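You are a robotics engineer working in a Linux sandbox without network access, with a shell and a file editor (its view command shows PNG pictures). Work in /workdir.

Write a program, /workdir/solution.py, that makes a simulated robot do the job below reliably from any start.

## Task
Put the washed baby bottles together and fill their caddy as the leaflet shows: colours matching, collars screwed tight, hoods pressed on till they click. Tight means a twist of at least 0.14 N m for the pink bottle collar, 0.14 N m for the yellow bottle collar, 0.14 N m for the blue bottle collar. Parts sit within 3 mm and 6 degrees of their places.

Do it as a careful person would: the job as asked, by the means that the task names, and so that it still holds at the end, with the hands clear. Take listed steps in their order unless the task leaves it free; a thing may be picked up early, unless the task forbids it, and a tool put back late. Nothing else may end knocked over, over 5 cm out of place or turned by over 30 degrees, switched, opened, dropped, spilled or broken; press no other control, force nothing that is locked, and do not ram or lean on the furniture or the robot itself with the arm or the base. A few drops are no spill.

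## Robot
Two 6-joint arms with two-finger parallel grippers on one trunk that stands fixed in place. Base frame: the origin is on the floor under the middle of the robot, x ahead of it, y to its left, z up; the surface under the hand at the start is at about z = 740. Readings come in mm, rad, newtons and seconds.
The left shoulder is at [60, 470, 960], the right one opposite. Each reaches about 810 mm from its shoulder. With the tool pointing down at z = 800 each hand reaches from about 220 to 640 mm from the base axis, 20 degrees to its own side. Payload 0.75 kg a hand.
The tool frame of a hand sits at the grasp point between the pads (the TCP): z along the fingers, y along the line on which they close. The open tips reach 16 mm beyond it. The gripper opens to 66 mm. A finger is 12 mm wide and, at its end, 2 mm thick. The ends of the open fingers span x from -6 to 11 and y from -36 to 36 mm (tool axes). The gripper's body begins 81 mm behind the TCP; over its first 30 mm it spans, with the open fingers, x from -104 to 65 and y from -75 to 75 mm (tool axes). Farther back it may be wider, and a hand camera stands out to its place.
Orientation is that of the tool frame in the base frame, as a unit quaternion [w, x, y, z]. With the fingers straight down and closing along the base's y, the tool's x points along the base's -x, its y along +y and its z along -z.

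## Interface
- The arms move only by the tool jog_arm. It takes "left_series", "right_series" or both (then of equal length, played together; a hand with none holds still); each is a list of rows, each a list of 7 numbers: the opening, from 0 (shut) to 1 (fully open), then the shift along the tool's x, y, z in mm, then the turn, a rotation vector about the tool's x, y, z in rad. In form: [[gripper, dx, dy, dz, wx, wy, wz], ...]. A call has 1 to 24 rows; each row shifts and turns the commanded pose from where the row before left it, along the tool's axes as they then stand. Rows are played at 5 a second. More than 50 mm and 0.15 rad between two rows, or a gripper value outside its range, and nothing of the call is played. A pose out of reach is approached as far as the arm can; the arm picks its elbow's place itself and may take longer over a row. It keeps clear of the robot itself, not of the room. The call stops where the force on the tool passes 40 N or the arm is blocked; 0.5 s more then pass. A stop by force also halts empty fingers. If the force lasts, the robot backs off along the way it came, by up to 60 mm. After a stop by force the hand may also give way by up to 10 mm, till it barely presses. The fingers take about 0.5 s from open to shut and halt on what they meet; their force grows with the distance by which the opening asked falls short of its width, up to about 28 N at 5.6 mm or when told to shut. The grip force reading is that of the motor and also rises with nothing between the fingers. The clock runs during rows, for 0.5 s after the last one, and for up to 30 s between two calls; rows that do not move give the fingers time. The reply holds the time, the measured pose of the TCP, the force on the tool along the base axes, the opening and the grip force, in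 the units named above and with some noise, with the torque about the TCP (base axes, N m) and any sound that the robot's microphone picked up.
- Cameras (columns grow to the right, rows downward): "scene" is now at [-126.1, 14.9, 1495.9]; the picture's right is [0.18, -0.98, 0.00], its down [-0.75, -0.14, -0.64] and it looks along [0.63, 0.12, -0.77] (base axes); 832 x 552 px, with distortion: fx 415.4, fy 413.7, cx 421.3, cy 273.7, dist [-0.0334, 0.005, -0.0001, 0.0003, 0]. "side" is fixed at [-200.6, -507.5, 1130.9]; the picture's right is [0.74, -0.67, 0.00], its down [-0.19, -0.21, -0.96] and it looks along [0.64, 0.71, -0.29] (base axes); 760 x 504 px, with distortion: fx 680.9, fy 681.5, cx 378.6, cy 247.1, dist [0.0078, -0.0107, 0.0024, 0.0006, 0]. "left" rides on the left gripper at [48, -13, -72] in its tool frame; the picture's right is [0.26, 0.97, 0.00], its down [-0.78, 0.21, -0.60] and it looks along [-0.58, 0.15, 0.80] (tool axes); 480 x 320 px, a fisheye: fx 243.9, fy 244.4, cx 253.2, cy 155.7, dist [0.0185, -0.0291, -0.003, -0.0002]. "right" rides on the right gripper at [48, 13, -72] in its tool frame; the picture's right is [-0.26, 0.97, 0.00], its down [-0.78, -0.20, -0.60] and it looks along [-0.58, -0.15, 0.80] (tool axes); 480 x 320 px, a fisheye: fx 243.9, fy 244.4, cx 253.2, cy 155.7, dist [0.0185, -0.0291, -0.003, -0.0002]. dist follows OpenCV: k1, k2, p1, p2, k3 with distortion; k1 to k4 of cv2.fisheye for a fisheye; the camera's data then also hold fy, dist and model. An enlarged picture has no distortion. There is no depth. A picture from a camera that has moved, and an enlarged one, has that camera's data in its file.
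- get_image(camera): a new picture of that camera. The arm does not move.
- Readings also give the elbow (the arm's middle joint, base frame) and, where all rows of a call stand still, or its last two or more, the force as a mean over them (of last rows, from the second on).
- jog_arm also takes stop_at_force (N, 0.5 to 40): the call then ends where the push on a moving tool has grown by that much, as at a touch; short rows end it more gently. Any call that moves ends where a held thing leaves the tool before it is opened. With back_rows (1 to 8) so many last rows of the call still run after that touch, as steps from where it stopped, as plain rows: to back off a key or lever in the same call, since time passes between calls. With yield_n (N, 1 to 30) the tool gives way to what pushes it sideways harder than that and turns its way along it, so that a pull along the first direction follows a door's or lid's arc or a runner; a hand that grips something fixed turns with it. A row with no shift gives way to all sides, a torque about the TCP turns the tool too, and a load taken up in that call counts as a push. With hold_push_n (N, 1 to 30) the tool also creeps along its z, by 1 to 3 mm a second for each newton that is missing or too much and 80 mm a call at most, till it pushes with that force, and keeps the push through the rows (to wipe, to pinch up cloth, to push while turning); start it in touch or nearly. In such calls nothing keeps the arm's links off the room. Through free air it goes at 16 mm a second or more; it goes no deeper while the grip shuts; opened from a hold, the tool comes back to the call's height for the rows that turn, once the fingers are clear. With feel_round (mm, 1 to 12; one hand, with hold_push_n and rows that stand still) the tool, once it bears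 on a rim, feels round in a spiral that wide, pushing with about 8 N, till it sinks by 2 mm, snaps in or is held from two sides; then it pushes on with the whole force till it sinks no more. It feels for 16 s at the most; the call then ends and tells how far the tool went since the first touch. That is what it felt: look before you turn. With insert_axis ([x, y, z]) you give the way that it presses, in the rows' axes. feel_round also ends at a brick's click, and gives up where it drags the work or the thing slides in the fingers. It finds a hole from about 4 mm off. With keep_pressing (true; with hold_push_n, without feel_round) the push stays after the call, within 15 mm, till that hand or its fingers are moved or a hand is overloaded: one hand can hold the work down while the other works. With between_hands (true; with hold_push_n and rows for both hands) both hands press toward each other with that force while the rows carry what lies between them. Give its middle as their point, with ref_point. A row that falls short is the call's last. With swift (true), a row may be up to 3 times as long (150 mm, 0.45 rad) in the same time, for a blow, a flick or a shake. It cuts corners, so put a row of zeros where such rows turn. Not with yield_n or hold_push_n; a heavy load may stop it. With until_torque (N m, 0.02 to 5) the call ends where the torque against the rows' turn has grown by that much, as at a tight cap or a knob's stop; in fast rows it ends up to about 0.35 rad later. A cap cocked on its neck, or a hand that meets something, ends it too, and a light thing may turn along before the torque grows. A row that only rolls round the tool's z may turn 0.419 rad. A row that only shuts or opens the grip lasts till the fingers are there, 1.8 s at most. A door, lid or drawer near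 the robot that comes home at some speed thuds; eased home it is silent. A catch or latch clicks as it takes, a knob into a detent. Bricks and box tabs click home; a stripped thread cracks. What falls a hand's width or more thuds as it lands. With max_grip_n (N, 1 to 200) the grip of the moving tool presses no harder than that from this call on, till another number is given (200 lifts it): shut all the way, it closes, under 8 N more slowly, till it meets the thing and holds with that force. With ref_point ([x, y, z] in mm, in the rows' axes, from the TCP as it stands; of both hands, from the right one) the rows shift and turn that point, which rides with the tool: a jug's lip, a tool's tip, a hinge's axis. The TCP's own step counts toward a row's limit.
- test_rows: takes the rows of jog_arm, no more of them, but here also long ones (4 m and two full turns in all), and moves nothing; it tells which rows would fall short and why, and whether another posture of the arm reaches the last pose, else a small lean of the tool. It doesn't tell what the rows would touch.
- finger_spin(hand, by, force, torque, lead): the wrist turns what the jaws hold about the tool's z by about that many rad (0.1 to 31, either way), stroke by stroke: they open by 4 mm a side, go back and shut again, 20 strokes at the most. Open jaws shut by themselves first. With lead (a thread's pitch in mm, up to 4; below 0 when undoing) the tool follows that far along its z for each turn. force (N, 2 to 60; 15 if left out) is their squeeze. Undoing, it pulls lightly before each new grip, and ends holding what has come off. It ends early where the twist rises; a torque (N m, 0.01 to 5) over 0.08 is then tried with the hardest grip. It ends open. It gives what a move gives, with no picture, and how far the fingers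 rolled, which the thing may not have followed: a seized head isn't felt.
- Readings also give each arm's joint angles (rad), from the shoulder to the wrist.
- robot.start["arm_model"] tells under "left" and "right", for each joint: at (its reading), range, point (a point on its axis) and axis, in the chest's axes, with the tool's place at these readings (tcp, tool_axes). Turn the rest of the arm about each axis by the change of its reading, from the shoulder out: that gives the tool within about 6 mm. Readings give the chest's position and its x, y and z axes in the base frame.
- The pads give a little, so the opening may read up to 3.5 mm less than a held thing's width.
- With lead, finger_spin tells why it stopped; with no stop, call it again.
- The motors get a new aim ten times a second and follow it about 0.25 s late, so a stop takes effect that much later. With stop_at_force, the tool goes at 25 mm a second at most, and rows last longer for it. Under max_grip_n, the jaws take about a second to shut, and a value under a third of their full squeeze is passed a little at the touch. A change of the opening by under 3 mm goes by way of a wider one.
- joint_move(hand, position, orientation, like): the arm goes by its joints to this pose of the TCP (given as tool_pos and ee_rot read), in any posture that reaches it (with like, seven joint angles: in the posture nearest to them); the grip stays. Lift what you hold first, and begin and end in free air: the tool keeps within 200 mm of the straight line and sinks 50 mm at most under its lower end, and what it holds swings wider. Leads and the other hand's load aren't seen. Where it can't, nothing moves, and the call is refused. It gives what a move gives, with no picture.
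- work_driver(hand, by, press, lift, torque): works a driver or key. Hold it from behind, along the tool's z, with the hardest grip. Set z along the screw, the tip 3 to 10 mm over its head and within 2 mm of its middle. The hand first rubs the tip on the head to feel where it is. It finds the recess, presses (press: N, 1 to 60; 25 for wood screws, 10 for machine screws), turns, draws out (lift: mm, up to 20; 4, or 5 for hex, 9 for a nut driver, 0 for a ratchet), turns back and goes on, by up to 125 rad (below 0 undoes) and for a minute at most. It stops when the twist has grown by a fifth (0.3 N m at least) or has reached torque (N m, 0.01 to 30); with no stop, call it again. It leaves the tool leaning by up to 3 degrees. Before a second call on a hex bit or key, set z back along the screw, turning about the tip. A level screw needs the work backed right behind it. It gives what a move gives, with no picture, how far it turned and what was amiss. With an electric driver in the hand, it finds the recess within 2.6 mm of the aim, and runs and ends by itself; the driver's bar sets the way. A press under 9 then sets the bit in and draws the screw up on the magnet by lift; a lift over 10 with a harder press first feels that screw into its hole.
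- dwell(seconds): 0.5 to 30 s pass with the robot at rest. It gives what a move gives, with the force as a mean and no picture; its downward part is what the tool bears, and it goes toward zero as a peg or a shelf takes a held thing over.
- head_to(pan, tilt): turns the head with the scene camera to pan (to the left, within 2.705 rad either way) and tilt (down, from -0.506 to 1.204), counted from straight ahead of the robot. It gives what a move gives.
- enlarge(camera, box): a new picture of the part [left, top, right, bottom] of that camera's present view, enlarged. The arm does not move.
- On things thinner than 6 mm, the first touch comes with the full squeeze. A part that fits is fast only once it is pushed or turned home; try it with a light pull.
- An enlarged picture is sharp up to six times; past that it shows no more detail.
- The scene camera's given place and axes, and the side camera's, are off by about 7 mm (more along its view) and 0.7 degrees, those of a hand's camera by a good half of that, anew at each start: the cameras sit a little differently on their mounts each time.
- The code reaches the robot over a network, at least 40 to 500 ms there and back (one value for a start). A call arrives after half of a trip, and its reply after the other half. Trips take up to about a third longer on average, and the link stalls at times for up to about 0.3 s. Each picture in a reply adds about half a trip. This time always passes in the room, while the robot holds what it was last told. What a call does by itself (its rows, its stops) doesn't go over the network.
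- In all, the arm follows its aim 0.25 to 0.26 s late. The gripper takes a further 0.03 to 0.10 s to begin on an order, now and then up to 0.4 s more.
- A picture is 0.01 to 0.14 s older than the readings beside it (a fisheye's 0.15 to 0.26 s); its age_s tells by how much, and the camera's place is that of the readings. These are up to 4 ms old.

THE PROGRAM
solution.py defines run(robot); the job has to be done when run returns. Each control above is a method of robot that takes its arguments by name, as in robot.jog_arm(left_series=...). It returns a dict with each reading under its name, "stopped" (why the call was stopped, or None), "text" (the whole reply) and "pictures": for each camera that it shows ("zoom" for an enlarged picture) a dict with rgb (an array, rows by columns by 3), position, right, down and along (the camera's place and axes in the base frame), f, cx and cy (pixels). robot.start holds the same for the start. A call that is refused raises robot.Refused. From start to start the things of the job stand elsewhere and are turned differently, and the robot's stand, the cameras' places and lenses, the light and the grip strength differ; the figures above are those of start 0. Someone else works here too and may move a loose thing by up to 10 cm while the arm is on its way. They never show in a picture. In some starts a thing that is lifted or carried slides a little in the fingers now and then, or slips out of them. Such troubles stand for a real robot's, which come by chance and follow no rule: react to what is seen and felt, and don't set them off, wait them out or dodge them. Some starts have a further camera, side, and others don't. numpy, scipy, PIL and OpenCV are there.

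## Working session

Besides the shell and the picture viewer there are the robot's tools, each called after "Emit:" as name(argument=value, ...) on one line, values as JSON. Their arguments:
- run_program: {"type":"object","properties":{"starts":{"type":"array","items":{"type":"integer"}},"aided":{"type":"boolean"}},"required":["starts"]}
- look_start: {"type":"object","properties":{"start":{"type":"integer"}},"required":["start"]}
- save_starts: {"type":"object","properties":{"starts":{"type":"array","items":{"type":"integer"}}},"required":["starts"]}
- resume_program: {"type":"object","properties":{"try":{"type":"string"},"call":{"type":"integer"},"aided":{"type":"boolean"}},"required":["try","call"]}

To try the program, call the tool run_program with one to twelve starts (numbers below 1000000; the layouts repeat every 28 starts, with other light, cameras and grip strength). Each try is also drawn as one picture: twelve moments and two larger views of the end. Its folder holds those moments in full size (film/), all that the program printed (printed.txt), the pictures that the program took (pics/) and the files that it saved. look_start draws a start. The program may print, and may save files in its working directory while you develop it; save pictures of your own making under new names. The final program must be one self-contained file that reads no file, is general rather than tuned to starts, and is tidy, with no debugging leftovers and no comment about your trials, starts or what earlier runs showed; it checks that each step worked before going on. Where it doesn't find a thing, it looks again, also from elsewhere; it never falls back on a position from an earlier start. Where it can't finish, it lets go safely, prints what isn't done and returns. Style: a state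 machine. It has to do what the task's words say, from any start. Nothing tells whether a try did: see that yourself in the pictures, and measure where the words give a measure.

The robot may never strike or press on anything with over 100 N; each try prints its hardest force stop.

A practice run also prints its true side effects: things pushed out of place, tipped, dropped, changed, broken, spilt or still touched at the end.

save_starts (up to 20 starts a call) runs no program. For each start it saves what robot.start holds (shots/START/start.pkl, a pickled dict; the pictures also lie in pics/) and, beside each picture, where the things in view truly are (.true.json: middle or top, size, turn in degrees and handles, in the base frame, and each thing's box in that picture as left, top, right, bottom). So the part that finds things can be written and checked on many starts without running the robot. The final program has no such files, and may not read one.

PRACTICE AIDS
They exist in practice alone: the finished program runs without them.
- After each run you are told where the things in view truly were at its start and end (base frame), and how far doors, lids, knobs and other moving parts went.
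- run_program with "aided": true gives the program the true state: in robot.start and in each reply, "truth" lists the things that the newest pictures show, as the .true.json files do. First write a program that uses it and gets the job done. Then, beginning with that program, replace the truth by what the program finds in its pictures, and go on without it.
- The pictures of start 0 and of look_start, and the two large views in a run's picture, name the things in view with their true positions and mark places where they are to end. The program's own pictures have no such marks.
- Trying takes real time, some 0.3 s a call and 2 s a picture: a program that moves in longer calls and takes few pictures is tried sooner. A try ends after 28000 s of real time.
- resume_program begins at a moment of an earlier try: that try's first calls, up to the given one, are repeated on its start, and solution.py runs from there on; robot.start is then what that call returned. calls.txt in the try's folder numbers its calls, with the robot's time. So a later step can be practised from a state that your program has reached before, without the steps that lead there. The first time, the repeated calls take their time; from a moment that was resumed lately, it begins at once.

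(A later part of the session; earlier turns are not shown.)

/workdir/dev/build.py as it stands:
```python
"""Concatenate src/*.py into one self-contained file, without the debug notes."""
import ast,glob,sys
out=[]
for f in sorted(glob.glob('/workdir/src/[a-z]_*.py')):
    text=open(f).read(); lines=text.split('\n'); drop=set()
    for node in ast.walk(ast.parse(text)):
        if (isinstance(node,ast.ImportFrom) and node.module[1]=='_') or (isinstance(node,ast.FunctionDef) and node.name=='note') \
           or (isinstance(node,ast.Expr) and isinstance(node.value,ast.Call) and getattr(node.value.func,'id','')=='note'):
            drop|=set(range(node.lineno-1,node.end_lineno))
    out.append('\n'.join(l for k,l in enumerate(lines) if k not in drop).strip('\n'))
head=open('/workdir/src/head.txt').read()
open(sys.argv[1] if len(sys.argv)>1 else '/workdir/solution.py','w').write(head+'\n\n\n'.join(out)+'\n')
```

```bash
cd /workdir && python3 dev/build.py && cp solution.py tmp/solution_031.py && rm -rf tmp/src_v3 tmp/solution_030.py && cp -r src tmp/src_v3; for d in runs/030_*; do echo "== $d"; grep -n -E '^[A-Z_]+:|Traceback|NO SLIDE|crack|^The |^Not|^All|^ +caddy ' $d/log.txt | cut -c1-130 | head -12; done
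```

```text
== runs/030_start105
609:PICK: the pink collar is not where it was
731:TIGHTEN: the left fingers have slid off what they pressed on
1371:All is done.
== runs/030_start112
720:TIGHTEN: the left fingers have slid off what they pressed on
736:     caddy [499. 191. 748.] [504. 198. 748.] 0.35 0.81
1199:PICK: the pink hood is not where it was
1512:All is done.
== runs/030_start117
188:PICK: the pink bottle has shifted
653:TIGHTEN: the left fingers have slid off what they pressed on
667:     caddy [497. 190. 748.] [482. 164. 748.] 0.06 0.73
1340:All is done.
== runs/030_start51
659:NO SLIDE
678:     caddy [501. 197. 748.] [535. 194. 748.] 0.2 0.85
911:PICK: the pink collar is not where it was
1423:All is done.
```

```bash
cd /workdir; ls; wc -l src/*
```

```text
dev
old
pics
runs
shots
solution.py
src
start0
tmp
      0 src/__pycache__
    163 src/a_geom.py
    468 src/b_vision.py
     83 src/c_parts.py
    242 src/d_arm.py
    371 src/e_world.py
    314 src/f_moves.py
    456 src/g_job.py
      6 src/head.txt
   2103 totalwc: src/__pycache__: Is a directory
```

```bash
cd /workdir; cat src/g_job.py
```

```text
from f_moves import *


# ------------------------------------------------------------------- the job

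class State(Enum):
    PREPARE = auto()
    CHOOSE = auto()
    FIND = auto()
    PICK = auto()
    CARRY = auto()
    FERRY = auto()
    HAND_ACROSS = auto()
    TURN_OVER = auto()
    HAND_BACK = auto()
    PLACE = auto()
    SCREW = auto()
    TIGHTEN = auto()
    PRESS = auto()
    RELEASE = auto()
    CHECK = auto()
    RECOVER = auto()
    INSPECT = auto()
    END = auto()


LEAFLET = ('bottle', 'teat', 'collar', 'hood', 'brush')
# The states that make a part fast once it is on its bottle.
FASTENING = {'collar': State.SCREW, 'hood': State.PRESS}
# Heights of a part's foot over its base, for a first look and for lining up.
APPROACH = {'bottle': (72, 39), 'teat': (147, 110), 'collar': (160, 113), 'hood': (162, 122), 'brush': (75, 38)}
# Shifts along the camera's line of sight for one try after the other at the narrow tube.
BRUSH_TRIES = (0.0, -2.5, 2.5, -4.5, 4.5)
# Hand poses (x, y, z, yaw, lean, roll) for a first look over the table, and for a search.
FIRST_LOOKS = {'right': ((380, -120, 930, 40, 0, 0), (450, -100, 900, 40, 25, 0), (350, -40, 900, 50, 0, -70)),
               'left': ((420, 230, 930, 0, 0, 0), (480, 160, 900, -20, 10, 70), (380, 80, 900, -50, 20, 0))}
SEARCH_LOOKS = {'left': ((300, 180, 990, -20, 0, 0), (490, 200, 990, -10, 0, 0), (480, 400, 990, 0, 0, 0)),
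                'right': ((280, -80, 990, 30, 0, 0), (450, -100, 990, 25, 0, 0), (450, -330, 990, 0, 0, 0))}
WORK_MIDDLE = np.array([480, 130, TABLE])
MEETING_POINT = np.array([330.0, 60, 935])
TIGHT = 0.14
WRIST_RANGE = 2.7
MOST_FAILURES, MOST_SEARCHES, MOST_TROUBLES = 10, 3, 60


class Job:
    """The state machine. Each state is a method that gives the next one; trouble leads to RECOVER."""

    def __init__(self, robot):
        self.link = Link(robot)
        self.world = World(self.link)
        self.mover = Mover(self.world)
        self.left, self.right = self.link.arms['left'], self.link.arms['right']
        self.parts = [part for kind in LEAFLET for part in self.world.all(kind)]
        self.part, self.in_the_way, self.prepared = self.parts[0], [], False
        self.troubles = self.troubles_in_grip = 0
        self.state = State.PREPARE

    def run(self):
        while self.state is not State.END and self.troubles < MOST_TROUBLES:
            try:
                note('==', self.state.name, self.part)
                self.state = getattr(self, self.state.name.lower())()
            except Trouble as trouble:
                print(f'{self.state.name}: {trouble}')
                self.troubles += 1
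                self.troubles_in_grip += 1
                self.part.failures += 1
                self.state = State.RECOVER
        undone = [str(part) for part in self.parts if not part.done]
        print('Not done: ' + ', '.join(undone) if undone else 'All is done.')

    # -- what goes where

    def kinds_on(self, base):
        return [part.kind for part in self.world.at('caddy') if part.frame.parent is base.frame]

    def base_of(self, part):
        """What a part goes into or onto; None as long as that is not ready for it."""
        kind = {'bottle': 'cup', 'brush': 'tube'}.get(part.kind, 'bottle')
        below = {'collar': ['teat'], 'hood': ['teat', 'collar']}.get(part.kind, [])
        bases = self.world.all(kind, None if part.kind == 'teat' else part.paint)
        if part.place == 'caddy':
            return next(base for base in bases if base.frame is part.frame.parent)
        return next((base for base in bases if base.place == 'caddy' and sorted(self.kinds_on(base)) == sorted(below)),
                    None)

    @property
    def base(self):
        return self.base_of(self.part)

    def is_due(self, part):
        return not part.done and part.failures < MOST_FAILURES and part.missed < MOST_SEARCHES and self.base_of(part)

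    def finished_bottles(self):
        """Stand-ins for the bottles as they will be in the end."""
        return [Body(SHAPES['finished'], None, Frame(cup.pose)) for cup in self.world.all('cup')]

    def gets_hemmed_in(self, part):
        """Whether the bottles in the caddy will be in the way of taking a part."""
        now, then = self.mover.plan_pick(part), self.mover.plan_pick(part, self.finished_bottles())
        return now is not None and (then is None or then[0] < min(now[0] - 4, 0))

    def expect(self, spread):
        """Take the part to be on its base, at the level that it should have by now."""
        self.part.put('caddy', self.base.pose @ Pose(None, Z * self.part.level), spread, self.base.frame)

    def look_round(self, looks):
        """Go through hand poses, and give the picture from each."""
        for side, poses in looks.items():
            arm = self.link.arms[side]
            self.mover.park(*(other for other in self.link.arms.values() if other is not arm))
            for pose in poses:
                self.mover.travel(arm, Pose(pointing(*np.radians(pose[3:])), pose[:3]))
                if not self.world.casts[side]:
                    self.world.calibrate_camera(arm)
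                view = self.world.view(side)
                self.world.observe(view)
                yield view

    # -- finding the parts and the next step

    def prepare(self):
        """Find the parts, learn the errors of the arms and cameras, and see what has to be moved first."""
        self.mover.park(self.right, self.left)
        self.world.turn_head(WORK_MIDDLE)
        self.world.search(self.world.survey())
        for _ in self.look_round(FIRST_LOOKS):
            pass
        self.in_the_way = [part for part in self.parts if part.kind not in ON_PLATES and part.place == 'table'
                           and self.gets_hemmed_in(part)]
        note('in the way', *self.in_the_way)
        self.prepared = True
        return State.CHOOSE

    def choose(self):
        """Take the leaflet's next step, and go on from wherever its part is."""
        self.world.survey()
        if self.part.place == 'hand':
            return State.CARRY
        if self.part.place == 'caddy' and self.is_due(self.part):
            return State.CHECK
        if any(not part.missed for part in self.world.at('lost')):
            return State.FIND
        due = [part for part in self.in_the_way if part.failures < 3 and part.place == 'table']
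        due = due or [part for part in self.parts if self.is_due(part)]
        if not due:
            return State.FIND if any(p.missed < MOST_SEARCHES for p in self.world.at('lost')) else State.INSPECT
        self.part = min(due, key=lambda p: (LEAFLET.index(p.kind), p.missed, int(p.failures), p.pose.p[0]))
        return {'lost': State.FIND, 'table': State.PICK, 'caddy': State.CHECK}[self.part.place]

    def find(self):
        """Search for what is lost: with the head, then with the hands' cameras from above."""
        self.mover.park(self.right, self.left)
        self.world.search(self.world.survey((450, 170, -110, -390)))
        views = self.look_round(SEARCH_LOOKS)
        while self.world.at('lost') and (view := next(views, None)):
            self.world.search([view])
        for part in self.world.at('lost'):
            print(f'The {part} is not to be seen.')
            part.missed, part.fallen = part.missed + 1, True
        return State.CHOOSE

    # -- getting a part upright into the left hand

    def pick(self):
        plan = self.mover.plan_pick(self.part)
        if plan is None:
            raise Trouble(f'no hand can get at the {self.part}')
        _, arm, *way = plan
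        note('plan', arm.side, round(plan[0], 1), np.degrees(way[:2]).round(), way[2])
        self.mover.park(self.right if arm is self.left else self.left)
        self.troubles_in_grip, self.link.heard = 0, ''
        self.part.ways_tried.append(plan[1:])
        self.mover.pick(arm, self.part, way)
        return State.CARRY

    def carry(self):
        """See from the way in which the part is held what is to be done with it."""
        part, arm = self.part, self.part.holder
        upright = part.pose.z[2] > 0
        if part in self.in_the_way or not self.is_due(part) or self.troubles_in_grip >= len(BRUSH_TRIES):
            return State.FERRY
        if abs(arm.pose.z[2]) < 0.2:
            return State.HAND_BACK if upright else State.TURN_OVER
        if ferries_needed(arm, part.kind, part.frame.local, 8):
            return State.FERRY
        return State.PLACE if abs(lean_of(part.frame.local)) < np.pi / 2 else State.HAND_ACROSS

    def ferry(self):
        """Set the part down on a free spot, from where the left hand can take it well."""
        part, arm = self.part, self.part.holder
        self.world.search(self.world.survey())
        plan = self.mover.plan_ferry(arm, self.finished_bottles()) or self.mover.plan_ferry(arm, ())
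        if plan is None:
            raise Trouble(f'there is no free spot for the {part}')
        note('spot', round(plan[0], 1), plan[1], np.degrees(plan[2:]).round())
        self.mover.park(self.right if arm is self.left else self.left)
        self.mover.set_down(arm, *plan[1:])
        part.failures += 0.5
        self.in_the_way = [other for other in self.in_the_way if other is not part]
        return State.CHOOSE

    def hand_across(self):
        """The right hand takes from the side what the left one holds upside down."""
        part, mover = self.part, self.mover
        middle, tool = Z * MIDDLES[part.kind], Pose(pointing(0))
        mover.travel(self.left, tool.shifted(MEETING_POINT - (tool @ part.frame.local)(middle)))
        mover.sight(self.left, part)
        mover.take(self.right, part, start=90, grasp=lambda: Pose(
            swing(Z, -part.pose.z) @ pointing(np.pi / 2, np.pi / 2, np.pi), part.pose(middle)))
        mover.let_go(self.left)
        self.left.line(self.left.pose.shifted(Z * 75))
        return State.CARRY

    def turn_over(self):
        arm = self.right
        arm.line(arm.pose.advanced(-60))
        q = arm.goal.copy()
        q[5] -= np.pi * np.sign(q[5])
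        self.mover.travel(arm, arm.pose_at(q), q)
        arm.line(arm.pose.advanced(60))
        self.mover.sight(arm, self.part)
        return State.CARRY

    def hand_back(self):
        self.mover.take(self.left, self.part, lambda: grasp_of(self.part, 0.0), start=70)
        self.mover.let_go(self.right)
        self.right.line(self.right.pose.advanced(-90))
        self.mover.park(self.right)
        self.mover.sight(self.left, self.part)
        return State.CARRY

    # -- putting it in its place

    def place(self):
        """Lower the held part into its cup, or onto its bottle."""
        part, base, arm, mover = self.part, self.base, self.left, self.mover
        high, low = APPROACH[part.kind]
        yaw, lean = heading(base.pose.p, 'left') + (1.6 if part.kind == 'collar' else 0), 0.0
        shift = np.zeros(3)

        def over(height, facing=None):
            return holding_at(part, base.pose(Z * height) + shift, yaw if facing is None else facing, lean)

        def room_of(facing):
            poses = [over(height, facing) for height in (0, low, high)]
            return mover.room(arm, [*poses, poses[0].advanced(-60)], hand_points(opening_for(part)), [base])

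        if part.kind == 'brush':
            lean = lean_of(part.frame.local)
            plan = best_of(yaws_at(arm, base.pose.p), room_of)
            if plan is None:
                return State.FERRY
            yaw = plan[1]
            shift = turn(Z * yaw) @ X * BRUSH_TRIES[self.troubles_in_grip]
        mover.park(self.right)
        mover.travel(arm, arm.drawn_in(over(high)))
        mover.sight(arm, part)
        mover.line_up(arm, lambda: over(low), Z * 15, part)
        for height in sorted({max(low - 17, part.start_level - 1), part.start_level - 1}, reverse=True):
            arm.line(over(height), 16)
            reached = base.pose.inv()(part.pose.p)[2]
            note('height', height, round(reached, 1))
            if reached > (20 if part.kind == 'brush' and height < 0 else height + 8):
                arm.line(over(low + 12), 40)
                raise Trouble(f'the {part} does not go onto the {base}')
        self.world.shake_caddy()
        part.level, arm.held = part.start_level, None
        self.expect(spreads(0.5, 0.5))
        return FASTENING.get(part.kind, State.RELEASE)

    def over_bottle(self, tips, roll):
        """Joint readings for the left fingertips at a height along the bottle, with the wrist rolled as given."""
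        tool = Pose(pointing(heading(self.base.pose.p, 'left')), self.base.pose(Z * (tips + FINGERTIP)))
        q = self.left.joints_for(tool)
        if q is None:
            raise Trouble(f'the left hand cannot get over the {self.base}')
        return np.r_[q[:5], roll]

    def drift(self):
        """A sideways step that brings the left hand back over the bottle while it presses."""
        return np.clip(0.7 * (self.base.pose.p - self.left.pose.p), -3, 3) * [1, 1, 0]

    def ease_off(self):
        """End a push: aim the left hand where it is, over the middle of the bottle."""
        arm = self.left
        if not arm.aim_known:
            arm.swing_to(self.over_bottle(self.base.pose.inv()(arm.pose.p)[2] - FINGERTIP, arm.q[5]))
            self.world.shake_caddy()

    def has_firm_hold(self):
        """Whether the left hand grips the part on its bottle, in line with it."""
        return self.left.grip == 0 and angle_between(self.left.pose.z, -Z) < 0.07

    def regrip(self, tips, roll, least, most):
        """Take hold of the part on its bottle anew: the fingertips so far up on it, at a width within these bounds."""
        part, arm = self.part, self.left
        if arm.grip == 0:
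            self.ease_off()
            arm.set_grip(max(58, arm.width + 12), rows=3)
        else:
            arm.grip, q = 1.0, self.over_bottle(part.level + 65, roll)
            above = arm.drawn_in(arm.pose_at(q))
            self.mover.travel(arm, above, arm.joints_for(above, q))
            self.mover.sight(arm, part)
        steps = int(abs(roll - arm.q[5]) / 0.135) + 8
        arm.follow([self.over_bottle(part.level + tips + 14, r) for r in np.linspace(arm.q[5], roll, steps)])
        self.expect(spreads((0.4, 0.4, 2), 2))
        for _ in range(3):
            self.mover.glance(arm, part)
            arm.arrive(arm.pose_at(self.over_bottle(part.frame.local.p[2] + tips, roll)), -Z)
            arm.set_grip(0, rows=4, max_grip_n=200)
            note('regrip', round(part.level, 1), part.frame.local.p.round(1), 'width', arm.width, (arm.pose.p - self.base.pose(Z * (part.level + tips + FINGERTIP))).round(1))
            if least < arm.width < most:
                return
            tips += 2.5 if arm.width > least else -2.5
            arm.set_grip(58, rows=3)
            arm.line(arm.pose_at(self.over_bottle(part.level + tips + 14, roll)), 60)
        raise Trouble(f'the left hand gets no good hold on the {part}')

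    def screw(self):
        """Run the collar down, stroke by stroke."""
        part, arm = self.part, self.left
        while (to_go := 2 * np.pi * (part.level - SEATS['collar']) / THREAD_PITCH - 0.6) > 0.3:
            if not self.has_firm_hold() or arm.q[5] > WRIST_RANGE - 0.5:
                self.regrip(LEDGE + 2, -WRIST_RANGE, RING_WIDTH - 4.5, GRIPS['collar'].width + 3)
            roll = min(WRIST_RANGE - arm.q[5], to_go)
            arm.push(5, int(roll / 0.25) + 2, roll, self.drift(), until_torque=0.3)
            note('turned', round(to_go, 2), round(-arm.moment @ arm.reading.z, 2), (arm.pose.p - self.base.pose.p).round(1))
            part.level -= roll * THREAD_PITCH / (2 * np.pi)
        part.level = SEATS['collar']
        return State.TIGHTEN

    def tighten(self):
        """Bear on the collar's ledge, so that the bottle stays put, and twist till the torque is well over the mark."""
        part, arm, push = self.part, self.left, 23
        for _ in range(6):
            if not self.has_firm_hold() or arm.q[5] > WRIST_RANGE - 1.2 or abs(arm.width - RING_WIDTH + 1) > 3:
                self.regrip(LEDGE + 2, -WRIST_RANGE, RING_WIDTH - 4, RING_WIDTH + 2)
            arm.push(push, 5, 0.0, self.drift())
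            note('turned bear', (arm.pose.p - self.base.pose.p).round(1))
            roll = min(WRIST_RANGE - arm.q[5], 2.3)
            stopped = arm.push(push, 23, roll, self.drift(), until_torque=1.5 * TIGHT)['stopped']
            note('turned twist', arm.q[5].round(2), round(-arm.moment @ arm.reading.z, 2), (arm.pose.p - self.base.pose.p).round(1), stopped)
            if 'torque' in (stopped or ''):
                part.fast = True
                return State.RELEASE
            if -arm.moment @ arm.reading.z > TIGHT:
                push = min(push + 3, 29)
        raise Trouble(f'the {part} does not get tight')

    def press(self):
        """Press the hood on till it clicks."""
        part, arm, grip = self.part, self.left, GRIPS['hood']
        for push in (6, 10, 15):
            if 'snap' not in self.link.heard:
                if not self.has_firm_hold():
                    self.regrip(grip.tips, 0.0, grip.width - 6, grip.width + 3)
                arm.push(push, 8, 0.0, self.drift())
        if 'snap' not in self.link.heard:
            raise Trouble(f'the {part} does not click')
        part.fast = True
        return State.RELEASE

    def release(self):
        part, arm = self.part, self.left
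        if part.fast:
            self.ease_off()
            self.expect(spreads((0.4, 0.4, 3), 2))
        if arm.grip == 0:
            arm.set_grip(opening_for(part), rows=4)
            arm.line(arm.drawn_in(arm.pose_at(arm.goal).advanced(-62)), 70)
        return State.CHECK

    # -- checking

    def sits_well(self, view, part):
        """Whether a picture that has been observed shows a part at its place."""
        if part.match < 0.6:
            self.world.refit(view, part)
        seat = part.frame.local
        note('sits', seat.p.round(1), np.degrees(angle_between(seat.z, Z)).round(1), round(part.agreement, 2))
        loose = part.kind in FASTENING and not part.fast
        return (part.agreement > 0.4 and norm(seat.p[:2]) < 3 and angle_between(seat.z, Z) < np.radians(6)
                and seat.p[2] < part.level + (8 if loose else 3))

    def hand_view(self):
        """An observed picture from the left hand."""
        view = self.world.view('left')
        self.world.observe(view)
        return view

    def caddy_view(self):
        """An observed picture of the caddy from the head, with the hands out of the way."""
        self.mover.park(self.right, self.left)
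        middle = self.world.caddy.pose(Y * np.mean(list(CADDY_PLACES.values())))
        view = self.world.close_up(middle - [40, 150, 0], middle + [40, 150, 155])
        self.world.watch(view)
        return view

    def check(self):
        """See that the part sits at its place: with the hand's camera if it is near, else or in doubt with the head."""
        part = self.part
        near = norm(self.left.pose.p - part.middle) < 140
        for by_hand in (True, False) if near else (False,):
            view = self.hand_view() if by_hand else self.caddy_view()
            if self.sits_well(view, part):
                part.done = part.fast or part.kind not in FASTENING
                return State.CHOOSE if part.done else FASTENING[part.kind]
        if part.fast or self.world.caddy_astray():
            part.failures += 3
            raise Trouble(f'the {part} is not seen to sit well')
        if part.agreement < 0.4:
            part.lose(fallen=True)
            raise Trouble(f'the {part} is not at its place')
        print(f'The {part} sits askew.')
        part.failures += 2
        return State.PICK

    def recover(self):
        """Find out what the hands still hold, free them, and look what has changed."""
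        for arm in sorted(self.link.arms.values(), key=lambda arm: arm.held is not None):
            if not arm.aim_known:
                arm.swing_to(arm.q)
            if arm.held and arm.held.holder is arm:
                arm.set_grip(0, rows=4)
                if arm.width < EMPTY_WIDTH:
                    self.note_fall(arm.held)
            if arm.held and arm.held.holder is not arm:
                arm.held = None
            self.mover.back_off(arm)
        return State.CHOOSE if self.prepared else State.PREPARE

    def note_fall(self, part):
        """A part has left the hand: right over its base it may have landed in its place."""
        print(f'The {part} has slipped out of the hand.')
        base = self.base_of(part)
        if base and part.pose.z[2] > 0.9 and norm((part.pose.p - base.pose.p)[:2]) < 25:
            part.level = part.start_level
            self.expect(spreads((0.5, 0.5, 2), 1))
        else:
            part.lose(fallen=True)

    def inspect(self):
        """With the hands clear, see that all that shows is still at its place."""
        view = self.caddy_view()
        for part in self.world.all('hood') + self.world.all('brush'):
            if part.done and not self.sits_well(view, part):
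                part.done, self.part = False, part
                raise Trouble(f'the {part} is no longer at its place')
        return State.END


def run(robot):
    Job(robot).run()
```

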